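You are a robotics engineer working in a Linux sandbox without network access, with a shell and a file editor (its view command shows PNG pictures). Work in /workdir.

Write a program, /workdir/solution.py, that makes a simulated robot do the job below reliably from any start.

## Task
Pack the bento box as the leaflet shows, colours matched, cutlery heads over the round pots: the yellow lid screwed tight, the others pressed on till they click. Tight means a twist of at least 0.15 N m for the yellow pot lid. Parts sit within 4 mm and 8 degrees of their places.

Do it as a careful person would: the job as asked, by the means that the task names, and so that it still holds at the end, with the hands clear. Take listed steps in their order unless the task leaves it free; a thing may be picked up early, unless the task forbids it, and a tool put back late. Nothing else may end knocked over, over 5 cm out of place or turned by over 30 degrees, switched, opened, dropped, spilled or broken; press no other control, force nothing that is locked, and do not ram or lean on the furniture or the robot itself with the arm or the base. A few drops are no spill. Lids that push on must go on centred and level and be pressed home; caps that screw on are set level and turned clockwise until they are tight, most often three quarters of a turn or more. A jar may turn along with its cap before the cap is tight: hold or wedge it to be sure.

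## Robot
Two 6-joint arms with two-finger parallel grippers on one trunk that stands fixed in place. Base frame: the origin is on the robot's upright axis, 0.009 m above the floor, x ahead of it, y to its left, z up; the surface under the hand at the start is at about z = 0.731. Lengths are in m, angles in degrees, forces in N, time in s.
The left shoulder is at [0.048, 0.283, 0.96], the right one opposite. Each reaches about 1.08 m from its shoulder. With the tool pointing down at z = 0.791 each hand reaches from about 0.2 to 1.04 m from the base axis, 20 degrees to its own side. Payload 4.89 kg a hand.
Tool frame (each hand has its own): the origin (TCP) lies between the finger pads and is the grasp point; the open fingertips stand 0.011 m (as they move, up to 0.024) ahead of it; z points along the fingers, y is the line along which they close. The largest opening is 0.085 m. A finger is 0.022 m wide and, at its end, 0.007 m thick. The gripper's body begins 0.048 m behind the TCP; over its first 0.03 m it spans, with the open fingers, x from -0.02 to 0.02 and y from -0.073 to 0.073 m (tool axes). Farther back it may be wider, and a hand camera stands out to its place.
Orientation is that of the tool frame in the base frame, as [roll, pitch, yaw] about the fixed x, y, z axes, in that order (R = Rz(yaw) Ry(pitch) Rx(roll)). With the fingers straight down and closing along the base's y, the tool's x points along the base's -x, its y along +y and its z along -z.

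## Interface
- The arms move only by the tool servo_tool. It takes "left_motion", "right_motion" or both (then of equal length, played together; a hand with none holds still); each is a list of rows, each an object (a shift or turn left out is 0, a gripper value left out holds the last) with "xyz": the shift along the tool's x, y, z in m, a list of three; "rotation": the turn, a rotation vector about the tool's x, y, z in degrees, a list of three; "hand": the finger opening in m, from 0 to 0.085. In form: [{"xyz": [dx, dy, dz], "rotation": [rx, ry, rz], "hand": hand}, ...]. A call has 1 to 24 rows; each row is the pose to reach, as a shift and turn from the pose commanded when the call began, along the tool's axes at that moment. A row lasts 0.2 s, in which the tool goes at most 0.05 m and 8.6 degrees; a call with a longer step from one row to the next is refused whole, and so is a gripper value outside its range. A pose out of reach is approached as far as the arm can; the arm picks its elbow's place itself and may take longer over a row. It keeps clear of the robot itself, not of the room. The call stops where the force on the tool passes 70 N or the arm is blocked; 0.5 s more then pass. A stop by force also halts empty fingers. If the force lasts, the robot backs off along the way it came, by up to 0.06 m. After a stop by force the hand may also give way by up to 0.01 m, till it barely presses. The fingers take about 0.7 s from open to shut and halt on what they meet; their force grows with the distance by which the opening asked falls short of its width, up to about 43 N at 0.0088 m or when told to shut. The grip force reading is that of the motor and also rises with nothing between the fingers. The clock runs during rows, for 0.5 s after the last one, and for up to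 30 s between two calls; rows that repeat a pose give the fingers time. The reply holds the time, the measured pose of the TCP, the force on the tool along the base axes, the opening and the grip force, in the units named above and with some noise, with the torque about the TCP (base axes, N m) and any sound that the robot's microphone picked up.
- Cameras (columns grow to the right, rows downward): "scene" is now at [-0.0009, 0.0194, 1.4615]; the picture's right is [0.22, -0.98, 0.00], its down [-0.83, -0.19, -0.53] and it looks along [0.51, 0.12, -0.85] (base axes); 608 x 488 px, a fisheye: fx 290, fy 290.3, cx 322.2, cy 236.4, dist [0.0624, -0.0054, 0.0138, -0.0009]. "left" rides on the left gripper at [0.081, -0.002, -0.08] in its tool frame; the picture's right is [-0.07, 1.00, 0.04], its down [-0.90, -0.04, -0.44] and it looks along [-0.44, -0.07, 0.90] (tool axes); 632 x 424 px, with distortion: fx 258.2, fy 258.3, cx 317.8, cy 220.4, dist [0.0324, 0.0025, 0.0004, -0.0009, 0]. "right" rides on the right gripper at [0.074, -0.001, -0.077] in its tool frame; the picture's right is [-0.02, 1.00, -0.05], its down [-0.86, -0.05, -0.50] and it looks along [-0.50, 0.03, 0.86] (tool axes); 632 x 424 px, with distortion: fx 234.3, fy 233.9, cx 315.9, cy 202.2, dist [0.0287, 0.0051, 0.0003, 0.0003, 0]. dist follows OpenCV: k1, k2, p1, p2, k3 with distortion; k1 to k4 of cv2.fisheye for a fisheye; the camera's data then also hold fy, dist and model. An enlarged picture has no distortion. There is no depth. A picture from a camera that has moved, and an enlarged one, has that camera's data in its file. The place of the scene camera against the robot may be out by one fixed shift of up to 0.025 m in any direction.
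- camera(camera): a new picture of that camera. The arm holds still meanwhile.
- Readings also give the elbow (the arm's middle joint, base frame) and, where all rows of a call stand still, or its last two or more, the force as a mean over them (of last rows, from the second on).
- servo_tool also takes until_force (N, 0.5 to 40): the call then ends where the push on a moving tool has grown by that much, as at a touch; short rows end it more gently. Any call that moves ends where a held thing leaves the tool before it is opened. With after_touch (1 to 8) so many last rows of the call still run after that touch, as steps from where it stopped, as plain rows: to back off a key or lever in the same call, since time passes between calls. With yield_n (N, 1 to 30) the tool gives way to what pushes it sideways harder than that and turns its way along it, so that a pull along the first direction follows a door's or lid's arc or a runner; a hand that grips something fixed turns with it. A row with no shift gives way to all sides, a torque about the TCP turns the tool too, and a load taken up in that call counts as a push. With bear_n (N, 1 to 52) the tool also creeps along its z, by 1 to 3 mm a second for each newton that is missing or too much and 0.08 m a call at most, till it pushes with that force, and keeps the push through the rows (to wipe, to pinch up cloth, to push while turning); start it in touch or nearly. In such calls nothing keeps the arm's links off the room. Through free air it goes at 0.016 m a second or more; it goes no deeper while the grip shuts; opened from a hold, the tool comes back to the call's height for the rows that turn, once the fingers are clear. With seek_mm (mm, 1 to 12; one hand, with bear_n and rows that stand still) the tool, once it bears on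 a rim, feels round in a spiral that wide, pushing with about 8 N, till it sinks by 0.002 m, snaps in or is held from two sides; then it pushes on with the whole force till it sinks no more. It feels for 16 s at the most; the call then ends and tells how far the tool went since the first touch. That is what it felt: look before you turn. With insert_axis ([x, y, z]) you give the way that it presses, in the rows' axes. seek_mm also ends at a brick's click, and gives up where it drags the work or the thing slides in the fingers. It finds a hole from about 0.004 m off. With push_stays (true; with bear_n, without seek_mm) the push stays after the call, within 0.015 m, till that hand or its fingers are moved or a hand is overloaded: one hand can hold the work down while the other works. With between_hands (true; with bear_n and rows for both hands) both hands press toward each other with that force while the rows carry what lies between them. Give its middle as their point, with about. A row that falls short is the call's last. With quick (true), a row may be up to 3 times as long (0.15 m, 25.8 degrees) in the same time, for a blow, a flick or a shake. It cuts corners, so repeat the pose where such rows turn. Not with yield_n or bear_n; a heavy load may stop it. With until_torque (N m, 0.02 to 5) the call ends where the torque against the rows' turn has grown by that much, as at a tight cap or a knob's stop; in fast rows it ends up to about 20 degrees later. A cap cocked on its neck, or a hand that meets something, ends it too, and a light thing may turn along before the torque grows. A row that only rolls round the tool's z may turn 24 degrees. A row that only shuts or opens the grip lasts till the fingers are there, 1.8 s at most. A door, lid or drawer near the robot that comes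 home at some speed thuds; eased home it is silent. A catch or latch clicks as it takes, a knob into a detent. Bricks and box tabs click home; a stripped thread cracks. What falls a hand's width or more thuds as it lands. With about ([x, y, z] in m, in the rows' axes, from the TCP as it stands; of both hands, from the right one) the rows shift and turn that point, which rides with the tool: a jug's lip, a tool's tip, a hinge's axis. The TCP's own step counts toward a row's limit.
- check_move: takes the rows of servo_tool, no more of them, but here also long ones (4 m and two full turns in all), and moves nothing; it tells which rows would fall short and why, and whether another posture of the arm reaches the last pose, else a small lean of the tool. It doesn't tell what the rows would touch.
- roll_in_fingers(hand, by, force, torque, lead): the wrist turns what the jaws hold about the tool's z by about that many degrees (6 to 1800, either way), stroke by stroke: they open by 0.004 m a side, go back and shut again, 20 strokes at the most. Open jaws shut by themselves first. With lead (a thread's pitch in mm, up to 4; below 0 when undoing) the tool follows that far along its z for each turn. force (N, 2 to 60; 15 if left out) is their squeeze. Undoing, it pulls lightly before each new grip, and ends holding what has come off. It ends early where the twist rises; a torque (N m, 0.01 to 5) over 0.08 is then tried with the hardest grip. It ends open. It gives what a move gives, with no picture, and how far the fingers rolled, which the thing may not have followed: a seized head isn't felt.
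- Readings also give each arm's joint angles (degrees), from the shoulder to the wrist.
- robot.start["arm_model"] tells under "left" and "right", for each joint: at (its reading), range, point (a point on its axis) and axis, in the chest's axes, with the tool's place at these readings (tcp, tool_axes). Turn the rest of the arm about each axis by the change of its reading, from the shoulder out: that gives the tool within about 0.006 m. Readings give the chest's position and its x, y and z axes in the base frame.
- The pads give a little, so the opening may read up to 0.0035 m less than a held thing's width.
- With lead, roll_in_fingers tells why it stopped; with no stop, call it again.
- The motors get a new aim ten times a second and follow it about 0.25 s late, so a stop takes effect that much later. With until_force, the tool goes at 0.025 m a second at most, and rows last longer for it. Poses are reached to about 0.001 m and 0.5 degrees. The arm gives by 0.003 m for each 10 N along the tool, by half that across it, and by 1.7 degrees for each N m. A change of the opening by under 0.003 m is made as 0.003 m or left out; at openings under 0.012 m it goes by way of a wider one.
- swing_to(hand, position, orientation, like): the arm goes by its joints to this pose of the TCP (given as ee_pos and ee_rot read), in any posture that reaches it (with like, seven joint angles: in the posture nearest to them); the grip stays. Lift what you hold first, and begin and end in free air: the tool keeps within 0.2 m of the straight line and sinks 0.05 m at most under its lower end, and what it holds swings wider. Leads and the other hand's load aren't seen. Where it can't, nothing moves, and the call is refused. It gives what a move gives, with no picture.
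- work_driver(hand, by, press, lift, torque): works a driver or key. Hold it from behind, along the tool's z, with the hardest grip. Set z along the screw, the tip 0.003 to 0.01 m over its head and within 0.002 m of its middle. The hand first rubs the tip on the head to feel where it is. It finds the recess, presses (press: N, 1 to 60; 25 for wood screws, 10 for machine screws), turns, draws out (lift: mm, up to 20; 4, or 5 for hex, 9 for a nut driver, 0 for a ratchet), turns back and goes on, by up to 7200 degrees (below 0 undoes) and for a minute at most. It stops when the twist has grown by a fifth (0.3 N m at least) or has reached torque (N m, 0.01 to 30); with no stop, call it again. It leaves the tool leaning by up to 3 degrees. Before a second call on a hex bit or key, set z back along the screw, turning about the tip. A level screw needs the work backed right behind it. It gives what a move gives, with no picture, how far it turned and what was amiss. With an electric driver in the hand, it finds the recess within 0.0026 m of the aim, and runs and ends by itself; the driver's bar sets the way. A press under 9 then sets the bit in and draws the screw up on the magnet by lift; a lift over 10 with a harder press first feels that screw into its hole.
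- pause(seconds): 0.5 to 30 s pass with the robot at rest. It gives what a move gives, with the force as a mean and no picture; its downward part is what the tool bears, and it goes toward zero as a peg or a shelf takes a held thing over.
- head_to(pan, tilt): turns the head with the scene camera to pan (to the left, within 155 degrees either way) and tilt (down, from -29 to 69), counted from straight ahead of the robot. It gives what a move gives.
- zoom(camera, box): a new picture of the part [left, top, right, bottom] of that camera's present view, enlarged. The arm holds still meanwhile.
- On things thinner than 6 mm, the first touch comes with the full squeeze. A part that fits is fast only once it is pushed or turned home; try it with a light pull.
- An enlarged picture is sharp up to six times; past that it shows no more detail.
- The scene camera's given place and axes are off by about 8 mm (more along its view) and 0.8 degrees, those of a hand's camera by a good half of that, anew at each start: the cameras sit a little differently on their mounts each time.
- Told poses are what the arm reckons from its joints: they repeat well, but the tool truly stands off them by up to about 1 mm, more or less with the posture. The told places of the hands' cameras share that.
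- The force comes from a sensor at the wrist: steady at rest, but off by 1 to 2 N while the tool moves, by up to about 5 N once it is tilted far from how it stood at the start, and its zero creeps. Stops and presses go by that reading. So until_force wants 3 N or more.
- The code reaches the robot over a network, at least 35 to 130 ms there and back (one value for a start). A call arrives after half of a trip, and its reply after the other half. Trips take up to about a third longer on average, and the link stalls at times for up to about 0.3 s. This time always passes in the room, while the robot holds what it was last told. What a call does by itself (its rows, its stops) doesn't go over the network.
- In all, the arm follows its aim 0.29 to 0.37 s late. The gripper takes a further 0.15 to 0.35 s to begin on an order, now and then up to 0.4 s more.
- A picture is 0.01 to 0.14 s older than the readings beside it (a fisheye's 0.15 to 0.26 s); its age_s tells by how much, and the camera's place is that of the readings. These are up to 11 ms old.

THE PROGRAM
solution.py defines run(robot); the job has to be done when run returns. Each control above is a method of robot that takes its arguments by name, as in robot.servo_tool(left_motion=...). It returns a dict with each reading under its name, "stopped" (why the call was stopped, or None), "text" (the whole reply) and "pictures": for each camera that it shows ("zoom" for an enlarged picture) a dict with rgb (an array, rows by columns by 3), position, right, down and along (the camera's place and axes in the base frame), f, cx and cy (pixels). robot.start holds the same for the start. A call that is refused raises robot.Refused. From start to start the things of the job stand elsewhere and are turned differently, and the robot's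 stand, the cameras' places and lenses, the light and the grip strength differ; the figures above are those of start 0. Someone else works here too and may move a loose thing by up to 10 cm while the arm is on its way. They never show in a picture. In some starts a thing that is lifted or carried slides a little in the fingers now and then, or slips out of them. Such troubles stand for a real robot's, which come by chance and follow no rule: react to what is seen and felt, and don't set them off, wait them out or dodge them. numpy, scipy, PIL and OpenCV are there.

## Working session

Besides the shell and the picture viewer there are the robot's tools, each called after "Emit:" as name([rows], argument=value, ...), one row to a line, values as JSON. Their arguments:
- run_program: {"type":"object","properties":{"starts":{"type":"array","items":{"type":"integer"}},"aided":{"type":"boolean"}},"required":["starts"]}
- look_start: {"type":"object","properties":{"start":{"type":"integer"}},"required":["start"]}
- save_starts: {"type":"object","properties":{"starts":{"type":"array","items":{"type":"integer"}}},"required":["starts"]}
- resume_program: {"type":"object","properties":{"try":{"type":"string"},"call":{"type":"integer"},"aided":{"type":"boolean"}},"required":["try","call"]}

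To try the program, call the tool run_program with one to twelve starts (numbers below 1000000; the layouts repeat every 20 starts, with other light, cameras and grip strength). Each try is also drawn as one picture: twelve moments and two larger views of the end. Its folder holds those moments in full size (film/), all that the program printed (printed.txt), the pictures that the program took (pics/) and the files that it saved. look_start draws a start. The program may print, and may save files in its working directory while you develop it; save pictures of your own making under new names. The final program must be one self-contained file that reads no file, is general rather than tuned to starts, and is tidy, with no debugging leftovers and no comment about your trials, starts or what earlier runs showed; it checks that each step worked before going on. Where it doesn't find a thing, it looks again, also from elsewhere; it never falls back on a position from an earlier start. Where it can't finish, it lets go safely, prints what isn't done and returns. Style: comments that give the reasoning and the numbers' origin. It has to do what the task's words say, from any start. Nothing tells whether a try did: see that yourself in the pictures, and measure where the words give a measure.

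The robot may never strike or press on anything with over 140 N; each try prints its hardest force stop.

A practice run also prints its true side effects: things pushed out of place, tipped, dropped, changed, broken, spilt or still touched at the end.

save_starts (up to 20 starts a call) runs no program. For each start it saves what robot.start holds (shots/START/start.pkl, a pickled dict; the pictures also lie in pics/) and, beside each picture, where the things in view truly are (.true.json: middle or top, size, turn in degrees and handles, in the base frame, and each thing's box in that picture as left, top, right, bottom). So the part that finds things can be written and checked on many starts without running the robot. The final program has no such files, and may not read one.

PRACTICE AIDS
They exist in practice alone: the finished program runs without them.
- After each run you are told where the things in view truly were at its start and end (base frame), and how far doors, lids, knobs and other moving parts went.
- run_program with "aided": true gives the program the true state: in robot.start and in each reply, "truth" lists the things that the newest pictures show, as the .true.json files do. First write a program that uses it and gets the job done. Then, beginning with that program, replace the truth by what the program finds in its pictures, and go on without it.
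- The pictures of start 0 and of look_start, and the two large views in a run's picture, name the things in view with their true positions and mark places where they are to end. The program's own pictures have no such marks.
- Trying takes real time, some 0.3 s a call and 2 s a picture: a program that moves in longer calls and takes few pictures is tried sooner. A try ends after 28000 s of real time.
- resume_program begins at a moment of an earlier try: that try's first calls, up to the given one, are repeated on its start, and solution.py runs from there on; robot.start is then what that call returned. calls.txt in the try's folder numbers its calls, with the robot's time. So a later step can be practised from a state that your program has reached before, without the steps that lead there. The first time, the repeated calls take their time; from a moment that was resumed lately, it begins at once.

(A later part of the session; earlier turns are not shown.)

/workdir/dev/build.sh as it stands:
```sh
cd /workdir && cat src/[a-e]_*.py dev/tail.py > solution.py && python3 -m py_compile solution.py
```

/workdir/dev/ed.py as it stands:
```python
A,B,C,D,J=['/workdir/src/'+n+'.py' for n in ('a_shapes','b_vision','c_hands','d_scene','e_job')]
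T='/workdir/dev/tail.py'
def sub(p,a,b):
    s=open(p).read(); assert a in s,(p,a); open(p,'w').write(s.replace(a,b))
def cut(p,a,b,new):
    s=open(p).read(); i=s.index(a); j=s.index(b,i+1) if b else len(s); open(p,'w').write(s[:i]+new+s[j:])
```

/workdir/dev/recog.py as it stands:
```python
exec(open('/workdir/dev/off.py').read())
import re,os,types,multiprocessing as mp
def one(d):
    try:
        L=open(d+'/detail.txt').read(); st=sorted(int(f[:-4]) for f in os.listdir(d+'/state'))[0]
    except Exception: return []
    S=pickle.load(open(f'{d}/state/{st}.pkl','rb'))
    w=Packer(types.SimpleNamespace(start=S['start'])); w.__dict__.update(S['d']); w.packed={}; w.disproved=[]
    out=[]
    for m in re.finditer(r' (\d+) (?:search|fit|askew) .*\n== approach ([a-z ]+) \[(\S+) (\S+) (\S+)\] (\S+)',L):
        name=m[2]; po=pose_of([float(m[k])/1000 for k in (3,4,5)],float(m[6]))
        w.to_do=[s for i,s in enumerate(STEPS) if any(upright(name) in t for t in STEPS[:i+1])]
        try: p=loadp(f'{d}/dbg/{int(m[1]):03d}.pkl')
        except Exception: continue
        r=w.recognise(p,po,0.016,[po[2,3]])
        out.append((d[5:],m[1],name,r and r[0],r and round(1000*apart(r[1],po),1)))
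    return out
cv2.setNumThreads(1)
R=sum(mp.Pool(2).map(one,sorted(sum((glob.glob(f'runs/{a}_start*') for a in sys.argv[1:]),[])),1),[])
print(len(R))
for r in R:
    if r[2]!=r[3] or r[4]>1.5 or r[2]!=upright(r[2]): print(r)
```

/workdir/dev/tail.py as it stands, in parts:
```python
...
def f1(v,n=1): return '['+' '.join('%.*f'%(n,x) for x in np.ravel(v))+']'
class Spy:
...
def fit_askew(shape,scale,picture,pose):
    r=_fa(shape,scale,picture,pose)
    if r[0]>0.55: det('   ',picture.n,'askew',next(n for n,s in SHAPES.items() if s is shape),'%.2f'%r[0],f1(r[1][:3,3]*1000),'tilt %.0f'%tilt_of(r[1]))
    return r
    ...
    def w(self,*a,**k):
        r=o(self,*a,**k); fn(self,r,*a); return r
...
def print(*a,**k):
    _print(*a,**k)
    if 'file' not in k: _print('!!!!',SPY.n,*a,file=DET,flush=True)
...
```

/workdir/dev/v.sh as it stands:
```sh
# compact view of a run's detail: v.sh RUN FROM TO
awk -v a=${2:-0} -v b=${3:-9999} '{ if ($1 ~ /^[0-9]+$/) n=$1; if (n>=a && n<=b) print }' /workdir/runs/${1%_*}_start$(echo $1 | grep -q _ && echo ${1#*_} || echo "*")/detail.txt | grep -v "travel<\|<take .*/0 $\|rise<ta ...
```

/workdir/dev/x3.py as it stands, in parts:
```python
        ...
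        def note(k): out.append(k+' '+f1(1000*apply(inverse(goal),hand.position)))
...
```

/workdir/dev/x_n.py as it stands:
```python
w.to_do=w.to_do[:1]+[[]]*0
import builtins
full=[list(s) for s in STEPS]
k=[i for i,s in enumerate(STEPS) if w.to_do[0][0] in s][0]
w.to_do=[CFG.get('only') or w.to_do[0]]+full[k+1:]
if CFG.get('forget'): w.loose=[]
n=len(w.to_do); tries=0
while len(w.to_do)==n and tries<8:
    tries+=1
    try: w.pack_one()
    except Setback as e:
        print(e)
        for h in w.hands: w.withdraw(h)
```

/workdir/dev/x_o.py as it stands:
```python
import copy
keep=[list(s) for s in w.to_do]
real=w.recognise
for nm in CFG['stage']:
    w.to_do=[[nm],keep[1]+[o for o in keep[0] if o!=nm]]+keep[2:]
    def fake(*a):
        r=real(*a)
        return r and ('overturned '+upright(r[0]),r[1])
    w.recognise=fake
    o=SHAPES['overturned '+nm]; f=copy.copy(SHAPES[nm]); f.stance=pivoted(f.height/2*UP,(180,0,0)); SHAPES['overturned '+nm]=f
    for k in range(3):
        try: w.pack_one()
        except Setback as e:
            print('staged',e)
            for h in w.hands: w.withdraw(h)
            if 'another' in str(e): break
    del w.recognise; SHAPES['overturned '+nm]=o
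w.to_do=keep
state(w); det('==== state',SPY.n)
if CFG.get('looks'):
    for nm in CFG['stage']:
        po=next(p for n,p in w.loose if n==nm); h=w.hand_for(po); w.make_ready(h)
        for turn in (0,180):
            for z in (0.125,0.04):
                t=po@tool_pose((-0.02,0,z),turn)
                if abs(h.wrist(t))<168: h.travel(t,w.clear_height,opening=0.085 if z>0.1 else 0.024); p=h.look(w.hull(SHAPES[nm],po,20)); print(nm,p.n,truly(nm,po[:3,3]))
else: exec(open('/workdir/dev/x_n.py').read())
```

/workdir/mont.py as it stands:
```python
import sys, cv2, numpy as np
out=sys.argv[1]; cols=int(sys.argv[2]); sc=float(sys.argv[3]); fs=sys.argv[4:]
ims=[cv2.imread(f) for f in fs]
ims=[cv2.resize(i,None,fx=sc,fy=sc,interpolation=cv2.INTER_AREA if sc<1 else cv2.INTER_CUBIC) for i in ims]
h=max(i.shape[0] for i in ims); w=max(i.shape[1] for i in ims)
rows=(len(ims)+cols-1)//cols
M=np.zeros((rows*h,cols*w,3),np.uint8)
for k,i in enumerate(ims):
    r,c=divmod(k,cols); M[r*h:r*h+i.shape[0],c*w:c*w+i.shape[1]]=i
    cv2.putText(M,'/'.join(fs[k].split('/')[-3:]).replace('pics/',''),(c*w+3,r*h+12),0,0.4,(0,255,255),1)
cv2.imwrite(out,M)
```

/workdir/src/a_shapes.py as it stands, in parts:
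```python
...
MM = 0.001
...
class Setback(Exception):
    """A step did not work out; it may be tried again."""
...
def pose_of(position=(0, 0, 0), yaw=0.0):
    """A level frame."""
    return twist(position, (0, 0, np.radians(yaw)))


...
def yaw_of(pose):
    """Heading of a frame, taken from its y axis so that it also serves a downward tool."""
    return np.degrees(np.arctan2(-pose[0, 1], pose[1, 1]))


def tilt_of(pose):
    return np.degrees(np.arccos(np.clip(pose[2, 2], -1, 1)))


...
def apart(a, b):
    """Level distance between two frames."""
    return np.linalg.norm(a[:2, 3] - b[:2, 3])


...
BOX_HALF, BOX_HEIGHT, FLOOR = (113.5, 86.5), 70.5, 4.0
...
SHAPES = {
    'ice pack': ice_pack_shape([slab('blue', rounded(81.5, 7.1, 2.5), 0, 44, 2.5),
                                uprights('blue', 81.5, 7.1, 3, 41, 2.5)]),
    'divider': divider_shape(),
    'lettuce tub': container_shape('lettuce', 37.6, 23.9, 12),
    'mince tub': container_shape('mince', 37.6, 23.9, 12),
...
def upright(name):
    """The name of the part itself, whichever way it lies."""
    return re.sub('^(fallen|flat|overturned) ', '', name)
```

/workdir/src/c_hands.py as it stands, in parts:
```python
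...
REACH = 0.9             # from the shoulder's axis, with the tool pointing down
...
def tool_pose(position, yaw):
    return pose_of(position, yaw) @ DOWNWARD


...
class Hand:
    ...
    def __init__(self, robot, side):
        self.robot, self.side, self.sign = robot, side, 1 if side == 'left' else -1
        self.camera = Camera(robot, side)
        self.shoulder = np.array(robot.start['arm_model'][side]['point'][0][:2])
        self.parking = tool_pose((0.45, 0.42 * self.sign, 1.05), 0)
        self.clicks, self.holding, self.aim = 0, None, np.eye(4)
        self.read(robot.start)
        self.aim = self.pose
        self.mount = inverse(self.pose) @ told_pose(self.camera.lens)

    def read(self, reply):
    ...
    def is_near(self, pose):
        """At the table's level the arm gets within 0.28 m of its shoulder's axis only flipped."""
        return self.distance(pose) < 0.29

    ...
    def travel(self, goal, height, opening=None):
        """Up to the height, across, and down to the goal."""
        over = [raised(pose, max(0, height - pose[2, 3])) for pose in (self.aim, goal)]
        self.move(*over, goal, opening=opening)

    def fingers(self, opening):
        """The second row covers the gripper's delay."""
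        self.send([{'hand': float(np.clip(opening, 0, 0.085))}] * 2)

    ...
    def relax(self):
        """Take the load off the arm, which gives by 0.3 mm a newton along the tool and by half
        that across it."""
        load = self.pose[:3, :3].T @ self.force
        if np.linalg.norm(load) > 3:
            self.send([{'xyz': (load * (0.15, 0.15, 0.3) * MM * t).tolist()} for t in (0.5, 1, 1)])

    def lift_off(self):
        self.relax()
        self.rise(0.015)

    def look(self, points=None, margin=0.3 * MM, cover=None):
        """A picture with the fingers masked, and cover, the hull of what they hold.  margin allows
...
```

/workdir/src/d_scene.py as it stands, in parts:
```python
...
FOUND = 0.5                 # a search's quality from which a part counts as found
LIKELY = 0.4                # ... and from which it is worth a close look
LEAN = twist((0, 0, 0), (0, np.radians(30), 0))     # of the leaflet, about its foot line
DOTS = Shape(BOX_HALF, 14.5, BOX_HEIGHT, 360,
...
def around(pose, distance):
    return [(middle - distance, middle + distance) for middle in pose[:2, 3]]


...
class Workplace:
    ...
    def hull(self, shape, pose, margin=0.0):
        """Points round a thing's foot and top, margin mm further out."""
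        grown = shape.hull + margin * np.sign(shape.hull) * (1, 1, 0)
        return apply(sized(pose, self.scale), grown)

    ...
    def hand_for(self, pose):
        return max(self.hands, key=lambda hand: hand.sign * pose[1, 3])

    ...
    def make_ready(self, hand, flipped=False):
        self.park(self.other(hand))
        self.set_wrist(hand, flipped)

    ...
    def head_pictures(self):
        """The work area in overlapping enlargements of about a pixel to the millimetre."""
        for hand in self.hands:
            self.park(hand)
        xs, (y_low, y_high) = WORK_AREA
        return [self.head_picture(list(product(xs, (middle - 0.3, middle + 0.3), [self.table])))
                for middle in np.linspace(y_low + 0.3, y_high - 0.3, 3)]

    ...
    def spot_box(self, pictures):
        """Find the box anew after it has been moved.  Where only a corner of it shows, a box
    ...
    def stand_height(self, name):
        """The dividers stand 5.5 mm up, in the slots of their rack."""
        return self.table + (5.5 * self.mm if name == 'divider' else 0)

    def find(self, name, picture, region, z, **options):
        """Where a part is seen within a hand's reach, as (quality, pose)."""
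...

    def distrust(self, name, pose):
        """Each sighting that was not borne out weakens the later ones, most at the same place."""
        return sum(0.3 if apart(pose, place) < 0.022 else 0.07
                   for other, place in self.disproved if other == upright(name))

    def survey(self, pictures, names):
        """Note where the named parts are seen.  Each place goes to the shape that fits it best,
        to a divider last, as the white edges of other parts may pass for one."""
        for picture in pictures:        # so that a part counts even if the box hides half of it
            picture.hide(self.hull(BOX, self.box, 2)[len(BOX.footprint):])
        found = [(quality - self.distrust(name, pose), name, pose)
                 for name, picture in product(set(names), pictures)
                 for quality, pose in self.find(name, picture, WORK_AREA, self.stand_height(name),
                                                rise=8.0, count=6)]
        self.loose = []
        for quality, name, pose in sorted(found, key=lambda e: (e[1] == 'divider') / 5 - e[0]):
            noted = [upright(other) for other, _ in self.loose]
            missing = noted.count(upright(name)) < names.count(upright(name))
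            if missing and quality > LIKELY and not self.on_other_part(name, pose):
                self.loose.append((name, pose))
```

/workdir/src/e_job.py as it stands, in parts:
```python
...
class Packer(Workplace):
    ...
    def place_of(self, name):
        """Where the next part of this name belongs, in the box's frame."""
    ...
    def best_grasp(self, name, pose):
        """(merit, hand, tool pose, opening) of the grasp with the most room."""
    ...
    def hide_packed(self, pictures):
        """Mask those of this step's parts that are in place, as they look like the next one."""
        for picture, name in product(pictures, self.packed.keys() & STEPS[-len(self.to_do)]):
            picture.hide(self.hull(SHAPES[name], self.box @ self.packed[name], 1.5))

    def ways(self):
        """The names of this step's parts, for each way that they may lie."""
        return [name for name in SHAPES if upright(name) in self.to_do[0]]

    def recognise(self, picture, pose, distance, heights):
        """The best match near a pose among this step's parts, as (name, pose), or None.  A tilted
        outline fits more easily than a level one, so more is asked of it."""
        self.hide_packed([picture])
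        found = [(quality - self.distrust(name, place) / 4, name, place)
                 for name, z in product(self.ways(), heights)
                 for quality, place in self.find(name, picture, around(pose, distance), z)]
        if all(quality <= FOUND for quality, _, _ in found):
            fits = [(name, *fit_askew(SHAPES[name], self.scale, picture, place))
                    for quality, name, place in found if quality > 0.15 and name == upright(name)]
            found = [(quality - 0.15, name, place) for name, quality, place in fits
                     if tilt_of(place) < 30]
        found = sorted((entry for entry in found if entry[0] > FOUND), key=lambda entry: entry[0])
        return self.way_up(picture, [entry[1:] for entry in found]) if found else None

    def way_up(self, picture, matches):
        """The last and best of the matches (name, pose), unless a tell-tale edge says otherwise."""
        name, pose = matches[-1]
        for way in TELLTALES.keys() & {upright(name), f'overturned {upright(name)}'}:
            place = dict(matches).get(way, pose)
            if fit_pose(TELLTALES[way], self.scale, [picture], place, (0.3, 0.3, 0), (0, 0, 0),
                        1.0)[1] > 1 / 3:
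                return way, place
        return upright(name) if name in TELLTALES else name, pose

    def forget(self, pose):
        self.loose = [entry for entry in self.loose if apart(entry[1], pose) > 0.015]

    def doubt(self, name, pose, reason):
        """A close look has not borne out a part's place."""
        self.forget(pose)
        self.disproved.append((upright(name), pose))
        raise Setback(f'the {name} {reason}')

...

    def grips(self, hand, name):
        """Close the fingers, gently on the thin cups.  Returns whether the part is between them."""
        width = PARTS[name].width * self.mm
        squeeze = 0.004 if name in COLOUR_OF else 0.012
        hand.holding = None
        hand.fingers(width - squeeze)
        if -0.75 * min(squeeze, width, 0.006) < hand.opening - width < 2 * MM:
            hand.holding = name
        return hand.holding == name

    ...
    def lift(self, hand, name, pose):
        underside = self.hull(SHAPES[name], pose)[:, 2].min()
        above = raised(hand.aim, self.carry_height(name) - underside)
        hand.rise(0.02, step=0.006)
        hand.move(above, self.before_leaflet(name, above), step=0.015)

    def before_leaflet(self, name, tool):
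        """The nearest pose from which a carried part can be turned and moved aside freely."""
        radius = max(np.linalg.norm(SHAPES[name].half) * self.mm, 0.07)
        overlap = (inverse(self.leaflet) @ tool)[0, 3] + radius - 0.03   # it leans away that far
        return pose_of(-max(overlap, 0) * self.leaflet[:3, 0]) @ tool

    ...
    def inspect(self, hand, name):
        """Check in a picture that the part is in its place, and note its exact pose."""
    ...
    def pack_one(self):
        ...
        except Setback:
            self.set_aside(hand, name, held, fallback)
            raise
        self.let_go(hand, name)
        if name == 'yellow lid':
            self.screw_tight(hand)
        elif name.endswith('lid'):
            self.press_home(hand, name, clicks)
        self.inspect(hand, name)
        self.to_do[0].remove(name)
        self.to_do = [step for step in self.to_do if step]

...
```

View /tmp/m.png

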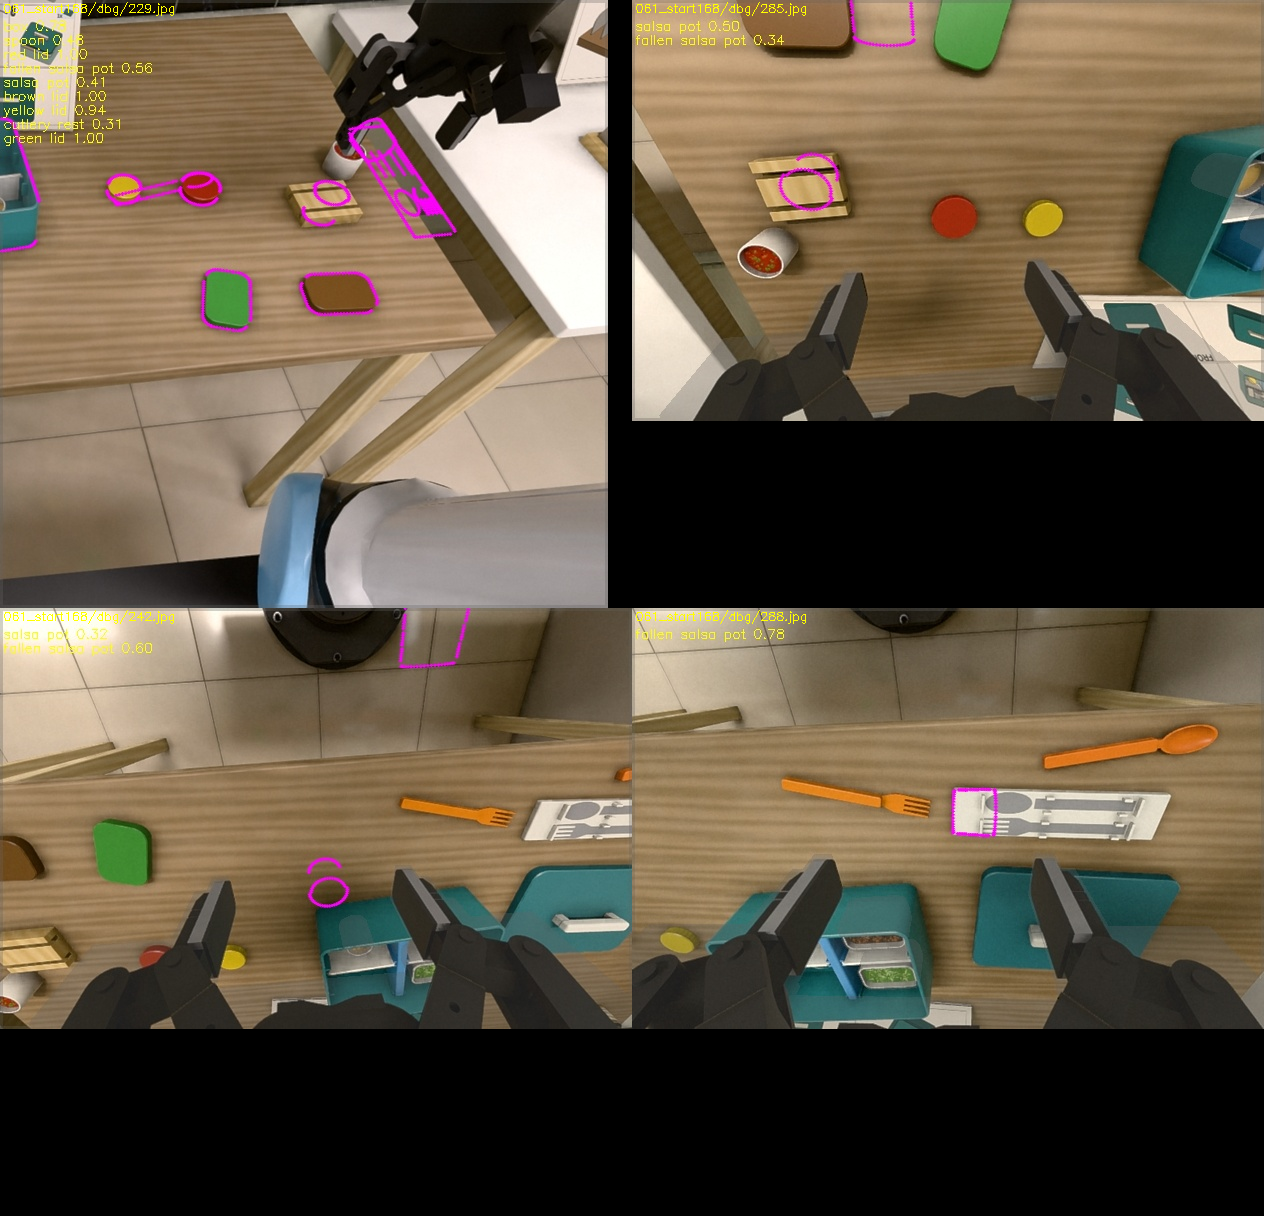

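```bash
cd /workdir && n=$(grep -m1 "spoon is not seen" runs/061_start173/detail.txt | awk '{print $2}'); awk -v a=$((n-24)) -v b=$((n+62)) '{ if ($1 ~ /^[0-9]+$/) n=$1; if (n>=a && n<=b) print }' runs/061_start173/detail.txt | grep -v "withdraw\|fit held\|move<" | sed "s/{'until_force': 4.0}//; s/ T \[[^]]*\]//" | cut -c1-150
```

```text
495 l feel<set_down<lower 10  p [627.7 92.2 828.0] [-179.8 0.2 115.0] F [-0.3 0.7 1.2] w 11.2/34 stopped in row 6 (
== lower spoon False off [-1.8 -0.2 -5.1] [0.2 0.1 0.4]
    498 fit find_box box 1.00 d [-0.1 -0.5 0.5] [0.0 0.0 -0.0] at [649.2 78.4 742.7] -65.0
    498 fit remeasure cutlery rest 0.73 d [-0.0 0.6 0.0] [0.0 0.0 -0.1] at [649.7 79.1 788.1] -64.8
== held spoon seen [-0.3 0.2 2.8] tilt 0.2
503 l feel<lower 4  p [626.4 94.2 835.9] [179.8 0.4 115.1] F [-0.3 0.5 -0.2] w 11.2/35 
504 l feel<set_down<lower 13  p [626.8 94.2 828.3] [179.9 0.3 115.1] F [-0.1 0.4 0.6] w 11.2/35 stopped in row 9 (
505 l bear<set_down<lower<set_in 8 {'bear_n': 8} p [627.3 94.1 825.9] [179.7 -0.2 115.1] F [-1.0 0.5 7.5] w 11.2/35 
== lower spoon True off [-0.3 0.3 -0.1] [-0.3 0.5 0.1]
506 l relax<let_go 3  p [626.8 94.2 826.4] [179.8 0.1 115.1] F [-0.3 0.6 2.9] w 11.2/35 
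507 l fingers<let_go 2  p [626.8 94.5 824.3] [-180.0 0.6 115.1] F [-0.4 0.2 0.2] w 14.4/0 
    512 fit find_box box 0.89 d [-0.3 0.3 0.1] [0.0 0.0 0.0] at [649.4 78.8 742.4] -65.0
    514 fit inspect spoon 0.86 d [-5.1 -0.1 0.0] [0.0 0.0 -0.0] at [635.3 78.6 795.7] -64.8
    514 fit rides_on_stop spoon 0.89 d [0.1 0.0 -0.1] [-0.0 0.1 0.0] at [635.4 78.5 795.6] -64.8
    512 fit remeasure cutlery rest 0.88 d [-0.1 0.1 0.0] [0.0 0.0 -0.1] at [649.9 79.6 788.1] -64.9
    517 fit find_box box 1.00 d [-0.1 -0.2 0.8] [0.0 0.0 0.0] at [649.1 78.8 743.0] -65.0
    519 fit inspect spoon 0.80 d [-4.5 -0.7 0.0] [0.0 0.0 -0.2] at [634.8 77.8 795.7] -65.0
    519 fit rides_on_stop spoon 0.80 d [0.6 -0.1 -1.2] [-0.0 0.9 0.2] at [635.0 77.2 794.5] -64.8
    517 fit remeasure cutlery rest 0.74 d [0.1 -0.5 0.0] [0.0 0.0 -0.0] at [649.3 79.3 788.1] -64.9
!!!! 519 the spoon is not seen in its place; trying again
    521 search spoon [0.91 0.86 0.69 0.38 0.32 0.20] [635.7 77.2 794.9] -64.8
    521 search fork [0.52 0.48 0.42 0.31 0.20 0.19] [636.4 75.6 795.9] -64.9
    521 search overturned fork [0.55 0.51 0.49 0.29 0.18 0.18] [636.4 75.6 795.9] -64.8
    521 search overturned spoon [0.89 0.77 0.58 0.37 0.30 0.24] [636.9 74.7 796.0] -64.7
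    521 fit way_up other 0.62 d [0.9 -0.9 0.0] [0.0 0.0 0.0] at [635.2 76.0 795.7] -64.8
    523 search spoon [0.70 0.68 0.64 0.48 0.48 0.33] [635.3 78.5 795.6] -64.8
    523 search fork [0.54 0.50 0.47 0.45 0.17 0.16] [637.2 74.5 795.8] -64.9
    523 search overturned fork [0.58 0.52 0.43 0.33 0.25 0.17] [637.2 74.6 796.0] -64.8
    523 search overturned spoon [0.92 0.91 0.59 0.29 0.28 0.09] [637.1 74.7 796.7] -64.7
    523 fit way_up other 0.46 d [1.0 -0.5 0.0] [0.0 0.0 0.0] at [635.3 77.4 795.7] -64.8
== approach spoon [635.3 78.5 795.7] -64.8 merit 2.3 room -1.1
525 l feel<take 5  p [626.8 97.8 832.6] [179.9 0.1 115.3] F [0.0 0.2 -0.2] w 23.6/0 
    526 fit take spoon 0.70 d [2.2 -0.3 0.0] [0.0 0.0 -0.1] at [636.0 76.4 795.7] -64.9
    523 fit take spoon 0.87 d [0.5 0.2 -2.0] [0.0 0.0 0.1] at [636.4 76.0 793.7] -64.8
527 l feel<take 4  p [627.0 95.6 822.2] [180.0 0.1 115.3] F [0.0 0.5 0.7] w 23.6/0 
528 l fingers<grips<take 2  p [627.0 95.6 822.2] [179.9 0.1 115.3] F [-0.3 0.4 0.6] w 11.6/34 
    532 fit find_box box 1.00 d [0.5 -0.1 0.5] [0.0 0.0 -0.0] at [649.3 78.4 742.8] -65.0
    532 fit remeasure cutlery rest 0.92 d [0.0 0.3 0.0] [0.0 0.0 0.1] at [649.7 79.0 788.1] -64.9
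== held spoon seen [0.3 0.3 -0.3] tilt 1.7
537 l feel<lower 4  p [627.8 92.9 832.5] [-179.8 1.4 115.2] F [0.4 1.1 0.1] w 11.6/35 
538 l feel<set_down<lower 11  p [628.1 92.8 822.8] [-179.8 1.3 115.2] F [-0.4 0.8 1.6] w 11.6/35 stopped in row 10 
539 l bear<set_down<lower<set_in 8 {'bear_n': 8} p [628.3 93.1 821.8] [-179.9 0.7 115.2] F [-0.3 0.5 7.6] w 11.6/34 
== lower spoon True off [0.2 0.4 -0.1] [0.1 0.7 0.1]
540 l relax<let_go 3  p [628.3 93.2 822.2] [-179.9 1.0 115.2] F [-0.3 0.4 3.2] w 11.6/35 
541 l fingers<let_go 2  p [628.2 93.2 820.9] [-179.9 1.0 115.2] F [0.3 0.4 -0.3] w 14.4/0 
    546 fit find_box box 0.87 d [-0.2 0.2 0.3] [0.0 0.0 -0.0] at [649.3 78.7 742.6] -65.0
    548 fit inspect spoon 0.95 d [-2.0 -0.1 0.0] [0.0 0.0 0.1] at [636.6 75.6 795.7] -64.8
    548 fit rides_on_stop spoon 0.95 d [0.0 -0.0 -0.1] [0.0 0.1 0.0] at [636.6 75.6 795.6] -64.8
    546 fit remeasure cutlery rest 0.87 d [-0.1 -0.7 0.0] [0.0 0.0 0.0] at [649.0 79.0 788.1] -64.9
==== state 548 left [['fork']] cpu 103
    554 search fork [0.94 0.92 0.92 0.21 0.10 0.00] [663.3 240.8 742.4] -2.8
    554 search overturned fork [0.82 0.79 0.79 0.20 0.09 0.00] [662.3 240.9 741.5] -2.7
    554 fit way_up other 1.00 d [-0.7 -0.0 0.0] [0.0 0.0 0.0] at [662.6 240.8 742.3] -2.8
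    556 search fork [0.92 0.92 0.92 0.90 0.15 0.10] [663.7 240.5 742.3] -2.8
    556 search overturned fork [0.86 0.86 0.86 0.80 0.19 0.09] [661.1 240.7 741.6] -2.8
    556 fit way_up other 1.00 d [-1.1 0.0 0.0] [0.0 0.0 0.0] at [662.8 240.6 742.3] -2.8
== approach fork [663.9 240.5 742.3] -2.8 merit -6.8 room -9.4
558 l feel<take 16  p [643.0 241.5 788.0] [-179.5 0.1 177.0] F [-0.5 1.4 1.0] w 23.6/0 stopped in row 16 
    559 fit take fork 0.90 d [-0.0 0.4 0.0] [0.0 0.0 0.1] at [663.9 240.9 742.3] -2.7
    556 fit take fork 0.93 d [-1.9 -0.2 1.7] [0.0 0.0 -0.0] at [662.0 240.8 744.0] -2.8
560 l fingers<take 2  p [643.1 241.5 788.2] [-179.6 0.0 177.0] F [-0.5 1.4 0.6] w 23.6/0 
564 l feel<drag_clear<take 24  p [664.0 240.5 784.5] [179.8 -0.4 100.7] F [-0.8 0.5 0.6] w 0.0/28 
565 l feel<drag_clear<take 6  p [663.9 240.4 775.5] [179.9 -0.4 100.7] F [-0.4 0.7 1.0] w 0.0/25 stopped in row 5 (
566 l drag_clear<take 8 {'bear_n': 6} p [644.6 259.8 775.5] [179.6 -0.2 100.7] F [1.1 -0.6 6.1] w 0.0/25 
567 l relax<lift_off<drag_clear<take 3  p [644.3 260.3 775.5] [179.8 -0.3 100.7] F [-0.6 1.0 2.7] w 0.0/25 
!!!! 568 the fingers did not get round the fork; trying again
    572 search fork [0.94 0.92 0.92 0.59 0.22 0.17] [643.6 260.8 742.1] -2.8
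    572 search overturned fork [0.87 0.80 0.79 0.63 0.23 0.07] [641.7 260.9 741.7] -2.8
    572 fit way_up other 1.00 d [-0.9 -0.0 0.0] [0.0 0.0 -0.0] at [642.8 260.9 742.3] -2.8
    574 search fork [0.94 0.92 0.92 0.92 0.18 0.13] [643.4 260.9 742.4] -2.8
    574 search overturned fork [0.82 0.81 0.80 0.56 0.19 0.07] [641.4 261.0 741.7] -2.8
    574 fit way_up other 1.00 d [-0.8 0.0 0.0] [0.0 0.0 -0.0] at [642.6 260.9 742.3] -2.8
== approach fork [643.4 260.9 742.3] -2.8 merit 8.6 room 5.9
576 l feel<take 16  p [622.6 262.1 779.4] [-180.0 0.2 177.4] F [-0.2 0.1 0.2] w 23.2/0 
    577 fit take fork 0.79 d [-0.1 0.0 0.0] [0.0 0.0 0.0] at [643.2 260.9 742.3] -2.8
    574 fit take fork 0.95 d [-0.4 -0.0 0.9] [0.0 0.0 -0.0] at [642.9 260.9 743.1] -2.8
578 l feel<take 4  p [621.6 262.1 768.8] [-180.0 0.2 177.4] F [-0.4 0.5 0.2] w 23.2/0 
579 l fingers<grips<take 2  p [621.7 262.1 768.8] [180.0 -0.3 177.4] F [-0.2 0.3 -0.2] w 11.6/35 
```

```bash
cd /workdir && cat > /tmp/e10.py <<'EOF'
exec(open('/workdir/dev/ed.py').read())
sub(C,'''    def lift_off(self):
        self.relax()
''','''    def lift_off(self):
        """After a hard press, a third of the load is left at first, as the fingers give too."""
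        self.relax()
        self.relax()
''')
sub(C,"0.42 * self.sign, 1.05), 0)","0.42 * self.sign, 1.13), 0)")
sub(J,'''        self.inspect(hand, name)
        self.to_do[0].remove(name)
''','''        if name.endswith('lid') and hand.clicks > clicks:       # it can be nowhere but home
            self.packed[name] = self.place_of(name)
        else:
            self.inspect(hand, name)
        self.to_do[0].remove(name)
''')
cut(J,"    def recognise(self","    def way_up",'''    def recognise(self, picture, pose, distance, heights):
        """The best match near a pose among this step's parts, as (quality, name, pose), or None.
        A tilted outline fits more easily than a level one, so more is asked of it."""
        self.hide_packed([picture])
        found = [(quality - self.distrust(name, place) / 4, name, place)
                 for name, z in product(self.ways(), heights)
                 for quality, place in self.find(name, picture, around(pose, distance), z)]
        if all(quality <= FOUND for quality, _, _ in found):
            fits = [(name, *fit_askew(SHAPES[name], self.scale, picture, place))
                    for quality, name, place in found if quality > 0.15 and name == upright(name)]
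            found = [(quality - 0.15, name, place) for name, quality, place in fits
                     if tilt_of(place) < 30]
        found = sorted((entry for entry in found if entry[0] > FOUND), key=lambda entry: entry[0])
        if not found:
            return None
        return found[-1][0], *self.way_up(picture, [entry[1:] for entry in found])

''')
cut(J,"    def doubt(self","    def grips(self",'''    def note(self, name, pose):
        self.forget(pose)
        self.loose.append((name, pose))

    def doubt(self, name, pose, reason):
        """A close look has not borne out a part's place."""
        self.disproved.append((upright(name), pose))
        raise Setback(f'the {name} {reason}')

    def wanted(self):
        """This step's parts whose places are known."""
        return [entry for entry in self.loose if upright(entry[0]) in self.to_do[0]]

    def sweep(self):
        """Matches of this step's parts that the hands see: in the box, then all over the table.
        It ends early at a match that is beyond doubt."""
        levels = np.array((FLOOR, 34, 42, 48, 56))      # the box's floor and what may stand on it
        spots = [(self.box, 0.1, self.table + levels * self.mm)]
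        spots += [(pose_of((x, y, 0)), 0.18, [self.stand_height(self.to_do[0][0])])
                  for y, x in product((-0.02, -0.26, -0.5, 0.22, 0.46), (0.42, 0.62, 0.78))]
        for spot, distance, heights in spots:
            hand = self.hand_for(spot)
            self.make_ready(hand)
            tool = tool_pose((*spot[:2, 3], self.clear_height + 0.07), 0)
            hand.travel(self.before_leaflet(tool), self.clear_height, opening=0.085)
            seen = self.recognise(hand.look(), spot, distance, heights)
            if seen:
                yield seen
                if seen[0] > SURE:
                    return

    def look_about(self):
        """Look for this step's parts with the head and, failing that, with the hands."""
        pictures = self.head_pictures()
        self.spot_box(pictures)
        lying = [name for name in self.ways() if name != upright(name)]
        self.survey(pictures, sum(self.to_do, lying))
        if not self.wanted():
            seen = max(self.sweep(), key=lambda entry: entry[0], default=None)
            if seen is None:
                raise Setback(f'no {self.to_do[0][0]} is to be seen')
            self.note(*seen[1:])

    def approach(self):
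        """Bring a hand over one of this step's parts, and follow the part until it is seen to lie
        still right under the fingers.  Returns its name, its pose, the grasp and the picture."""
        if not self.wanted():
            self.look_about()
        name, pose = noted = max(self.wanted(), key=lambda entry: (     # each part taken makes room
            entry[0] in self.to_do[0], self.best_grasp(*entry)[0]))
        grasp = self.best_grasp(name, pose)
        for near in (False, True, True, True):
            _, hand, tool, opening = grasp
            if hand.distance(tool) > REACH:
                break
            self.make_ready(hand, hand.is_near(tool))
            height = self.clear_height + (0 if near else 0.04)
            try:
                hand.travel(tool_pose((*tool[:2, 3], height), yaw_of(tool)), height, opening=0.085)
            except Setback:
                self.failed_grasps.append(tool)
                break
            picture = hand.look(self.hull(SHAPES[name], pose, 25))
            seen = (self.recognise(picture, pose, 0.016, [pose[2, 3]])
                    or self.recognise(hand.look(), pose, 0.13, [pose[2, 3]]))
            if seen is None:
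                break
            still = near and apart(seen[2], pose) < 3 * MM
            self.forget(pose)
            _, name, pose = seen
            self.note(name, pose)
            grasp = self.best_grasp(name, pose)
            if still and grasp[1] is hand:
                return name, pose, grasp, picture
        self.forget(pose)
        self.doubt(*noted, 'is not where it was seen')

''')
sub(J,'''    def before_leaflet(self, name, tool):
        """The nearest pose from which a carried part can be turned and moved aside freely."""
        radius = max(np.linalg.norm(SHAPES[name].half) * self.mm, 0.07)
''','''    def before_leaflet(self, tool, half=0):
        """The nearest pose from which the hand, with a part of this half size, can be turned and
        moved aside freely."""
        radius = max(np.linalg.norm(half) * self.mm, 0.07)
''')
sub(J,"self.before_leaflet(name, above)","self.before_leaflet(above, SHAPES[name].half)")
sub(D,'''LIKELY = 0.4                # ... and from which it is worth a close look
''','''LIKELY = 0.4                # ... from which it is worth a close look
SURE = 0.85                 # ... and which only the part itself reaches
''')
cut(D,"    def distrust(self","    def survey",'''    def distrust(self, name, pose):
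        """Each sighting that was not borne out weakens the later ones, most at the same place.
        A part on its side is a plain oblong, which floor tiles and the like may resemble."""
        return 0.2 * name.startswith(('fallen', 'flat')) + sum(
            0.3 if apart(pose, place) < 0.022 else 0.07
            for other, place in self.disproved if other == upright(name))

''')
sub('/workdir/dev/x_o.py',"return r and ('overturned '+upright(r[0]),r[1])","return r and (r[0],'overturned '+upright(r[1]),r[2])")
sub('/workdir/dev/recog.py',"[po[2,3]])\n","[po[2,3]]); r=r and r[1:]\n")
EOF
python3 /tmp/e10.py; sh dev/build.sh; awk 'length>100' src/*.py; grep -n "before_leaflet\|doubt(" src/*.py; echo '{"state":"/workdir/runs/061_start168/state/227.pkl","exec":"/workdir/dev/x_s.py"}' > dev/cfg.json
cat > dev/x_s.py <<'EOF'
import builtins
g=Packer.sweep.__globals__; g['SURE']=2
for s in w.sweep(): print('%.2f'%s[0],s[1],f1(s[2][:3,3]*1000,0))
g['SURE']=0.85
exec(open('/workdir/dev/x_n.py').read())
EOF
```

```text
src/e_job.py:199:    def doubt(self, name, pose, reason):
src/e_job.py:219:            hand.travel(self.before_leaflet(tool), self.clear_height, opening=0.085)
src/e_job.py:270:        self.doubt(*noted, 'is not where it was seen')
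src/e_job.py:314:            self.doubt(name, pose, 'is no longer where it was seen')
src/e_job.py:339:        hand.move(above, self.before_leaflet(above, SHAPES[name].half), step=0.015)
src/e_job.py:341:    def before_leaflet(self, tool, half=0):
src/e_job.py:547:            hand.travel(self.before_leaflet(above, SHAPES[name].half), above[2, 3] + 0.02)
```

Emit:
resume_program(try="061_start168", call=227)

```text
start 168: the program ran to its end; ended at 592 s after 66 calls; force stops 0; side effects: none; picture: runs/062_start168/film.png
truly, at the start (base frame, m): bento box middle [0.706, -0.012, 0.769], turned -85.0 degrees; ice pack middle [0.538, 0.021, 0.754], turned -3.0 degrees; divider middle [0.643, -0.569, 0.759], turned 92.0 degrees; divider middle [0.682, -0.567, 0.759], turned -88.0 degrees; lettuce tub middle [0.483, -0.189, 0.75], turned -19.0 degrees; mince tub middle [0.556, -0.296, 0.75], turned 81.0 degrees; salsa pot middle [0.753, -0.535, 0.75], turned -82.0 degrees; dressing pot middle [0.535, -0.117, 0.75], turned -11.0 degrees; travel fork middle [0.475, 0.049, 0.735], turned 77.0 degrees; travel spoon middle [0.425, 0.326, 0.735], turned 99.0 degrees; cutlery rest middle [0.499, 0.269, 0.738], turned -92.0 degrees; green tub lid middle [0.506, -0.379, 0.736], turned -17.0 degrees; brown tub lid middle [0.503, -0.532, 0.736], turned -93.0 degrees; red pot lid middle [0.712, -0.399, 0.736], turned -109.0 degrees; yellow pot lid middle [0.721, -0.284, 0.736], turned 34.0 degrees; bento lid middle [0.68, 0.31, 0.749], turned -94.0 degrees
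truly, at the end (base frame, m): bento box middle [0.706, -0.011, 0.769], turned -85.0 degrees; ice pack middle [0.707, -0.011, 0.758], turned -85.0 degrees; divider middle [0.713, -0.075, 0.758], turned 95.0 degrees; divider middle [0.701, 0.051, 0.758], turned -84.0 degrees; lettuce tub middle [0.747, 0.056, 0.755], turned -85.0 degrees; mince tub middle [0.655, 0.047, 0.755], turned -85.0 degrees; salsa pot middle [0.758, -0.07, 0.755], turned -78.0 degrees; dressing pot middle [0.667, -0.078, 0.755], turned -6.0 degrees; travel fork middle [0.475, 0.049, 0.735], turned 77.0 degrees; travel spoon middle [0.425, 0.326, 0.735], turned 99.0 degrees; cutlery rest middle [0.499, 0.269, 0.738], turned -92.0 degrees; green tub lid middle [0.506, -0.379, 0.736], turned -17.0 degrees; brown tub lid middle [0.503, -0.532, 0.736], turned -93.0 degrees; red pot lid middle [0.712, -0.399, 0.736], turned -109.0 degrees; yellow pot lid middle [0.721, -0.284, 0.736], turned 34.0 degrees; bento lid middle [0.68, 0.31, 0.749], turned -94.0 degrees
0.60 salsa pot [738 -624 730]
0.97 salsa pot [738 -624 730]
0.52 fallen salsa pot [490 364 730]
0.60 fallen salsa pot [511 366 730]
left: [['green lid', 'brown lid', 'red lid', 'yellow lid'], ['cutlery rest'], ['spoon', 'fork'], ['box lid']] calls 293 cpu 36
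```

```bash
cd /workdir && grep -n "park\|sweep" runs/062_start168/detail.txt | cut -c1-110 | tail -8; ls runs/062_start168/dbg/*.jpg | tail -12 | tr '\n' ' '; python3 mont.py /tmp/m.png 2 1.0 $(ls runs/062_start168/dbg/*.jpg | tail -11 | head -3 | sed -n '1p;3p')
```

```text
38:251 l move<travel<sweep 12  p [421.0 219.9 920.5] [179.8 0.1 -179.7] F [-0.1 0.3 -0.5] T [-0.05 0.00 0.01] 
40:253 l move<travel<sweep 9  p [620.0 220.4 920.7] [179.8 0.1 -179.7] F [-0.5 0.7 -0.2] T [-0.09 -0.06 0.01] 
43:255 l move<travel<sweep 8  p [779.7 220.9 921.0] [179.8 0.1 -179.7] F [0.1 0.3 -0.5] T [-0.05 0.03 0.02] w 
45:257 l move<travel<sweep 16  p [420.0 459.2 920.1] [-179.9 0.0 179.8] F [0.2 0.3 -0.4] T [-0.03 0.04 0.02] w
48:259 l move<travel<sweep 9  p [620.0 460.5 921.1] [-179.9 0.0 179.8] F [0.2 0.4 -0.1] T [-0.05 0.02 0.01] w 
52:261 l move<travel<sweep 8  p [779.8 460.3 920.7] [-179.9 -0.1 179.8] F [-0.4 0.3 -0.1] T [-0.03 -0.05 0.02]
55:263 l move<travel<park 15  p [449.7 419.5 1129.5] [-179.9 0.0 -179.7] F [-0.2 0.1 -0.2] T [-0.01 -0.03 0.00
94:293 r move<travel<park 20  p [450.6 -420.0 1129.9] [179.8 0.0 -179.9] F [1.3 0.0 1.0] T [0.00 0.21 0.00] w 
runs/062_start168/dbg/262.jpg runs/062_start168/dbg/264.jpg runs/062_start168/dbg/265.jpg runs/062_start168/dbg/266.jpg runs/062_start168/dbg/268.jpg runs/062_start168/dbg/270.jpg runs/062_start168/dbg/273.jpg runs/062_start168/dbg/279.jpg runs/062_start168/dbg/280.jpg runs/062_start168/dbg/284.jpg runs/062_start168/dbg/290.jpg runs/062_start168/dbg/292.jpg 
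```

View /tmp/m.png

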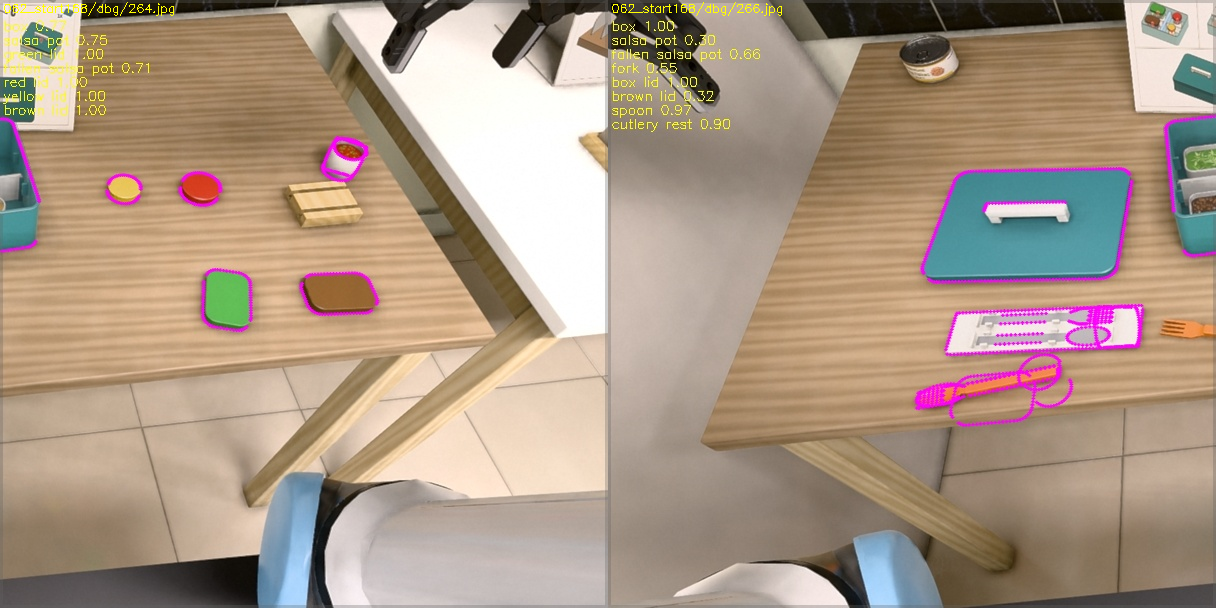

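```bash
cd /workdir && echo '{"state":"/workdir/runs/056_start163/state/511.pkl"}' > dev/cfg.json; rm -rf /tmp/src_062; cp -r src /tmp/src_062
```

```text
(no output)
```

Emit:
resume_program(try="056_start163", call=511)

```text
start 163: the program ran to its end; ended at 1299 s after 175 calls; force stops 0; side effects: none; picture: runs/063_start163/film.png
truly, at the start (base frame, m): bento box middle [0.553, -0.025, 0.781], turned -167.0 degrees; ice pack middle [0.385, -0.187, 0.767], turned 164.0 degrees; divider middle [0.602, -0.279, 0.772], turned 105.0 degrees; divider middle [0.638, -0.269, 0.772], turned 105.0 degrees; lettuce tub middle [0.511, -0.275, 0.764], turned -92.0 degrees; mince tub middle [0.385, -0.336, 0.764], turned 157.0 degrees; salsa pot middle [0.643, -0.523, 0.764], turned 115.0 degrees; dressing pot middle [0.72, -0.229, 0.764], turned 30.0 degrees; travel fork middle [0.361, 0.277, 0.749], turned -103.0 degrees; travel spoon middle [0.338, 0.089, 0.749], turned -96.0 degrees; cutlery rest middle [0.425, 0.239, 0.751], turned -100.0 degrees; green tub lid middle [0.376, -0.476, 0.75], turned 119.0 degrees; brown tub lid middle [0.66, -0.441, 0.75], turned 24.0 degrees; red pot lid middle [0.469, -0.536, 0.75], turned 130.0 degrees; yellow pot lid middle [0.463, -0.609, 0.75], turned -99.0 degrees; bento lid middle [0.618, 0.205, 0.763], turned 178.0 degrees
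truly, at the end (base frame, m): bento box middle [0.556, -0.023, 0.781], turned -168.0 degrees; ice pack middle [0.556, -0.022, 0.771], turned 13.0 degrees; divider middle [0.616, -0.01, 0.771], turned -168.0 degrees; divider middle [0.497, -0.035, 0.771], turned -167.0 degrees; cutlery rest middle [0.556, -0.023, 0.801], turned -168.0 degrees; green tub lid middle [0.625, -0.053, 0.785], turned -168.0 degrees; brown tub lid middle [0.606, 0.034, 0.785], turned 13.0 degrees; red pot lid middle [0.506, -0.08, 0.785], turned 83.0 degrees; yellow pot lid middle [0.488, 0.008, 0.785], turned 80.0 degrees; bento lid middle [0.556, -0.023, 0.829], turned -168.0 degrees; divider rack middle [0.62, -0.274, 0.753], turned -75.0 degrees
the spoon has to be set down for another grasp; trying again
the fork has to be set down for another grasp; trying again
left: [] calls 686 cpu 7
```

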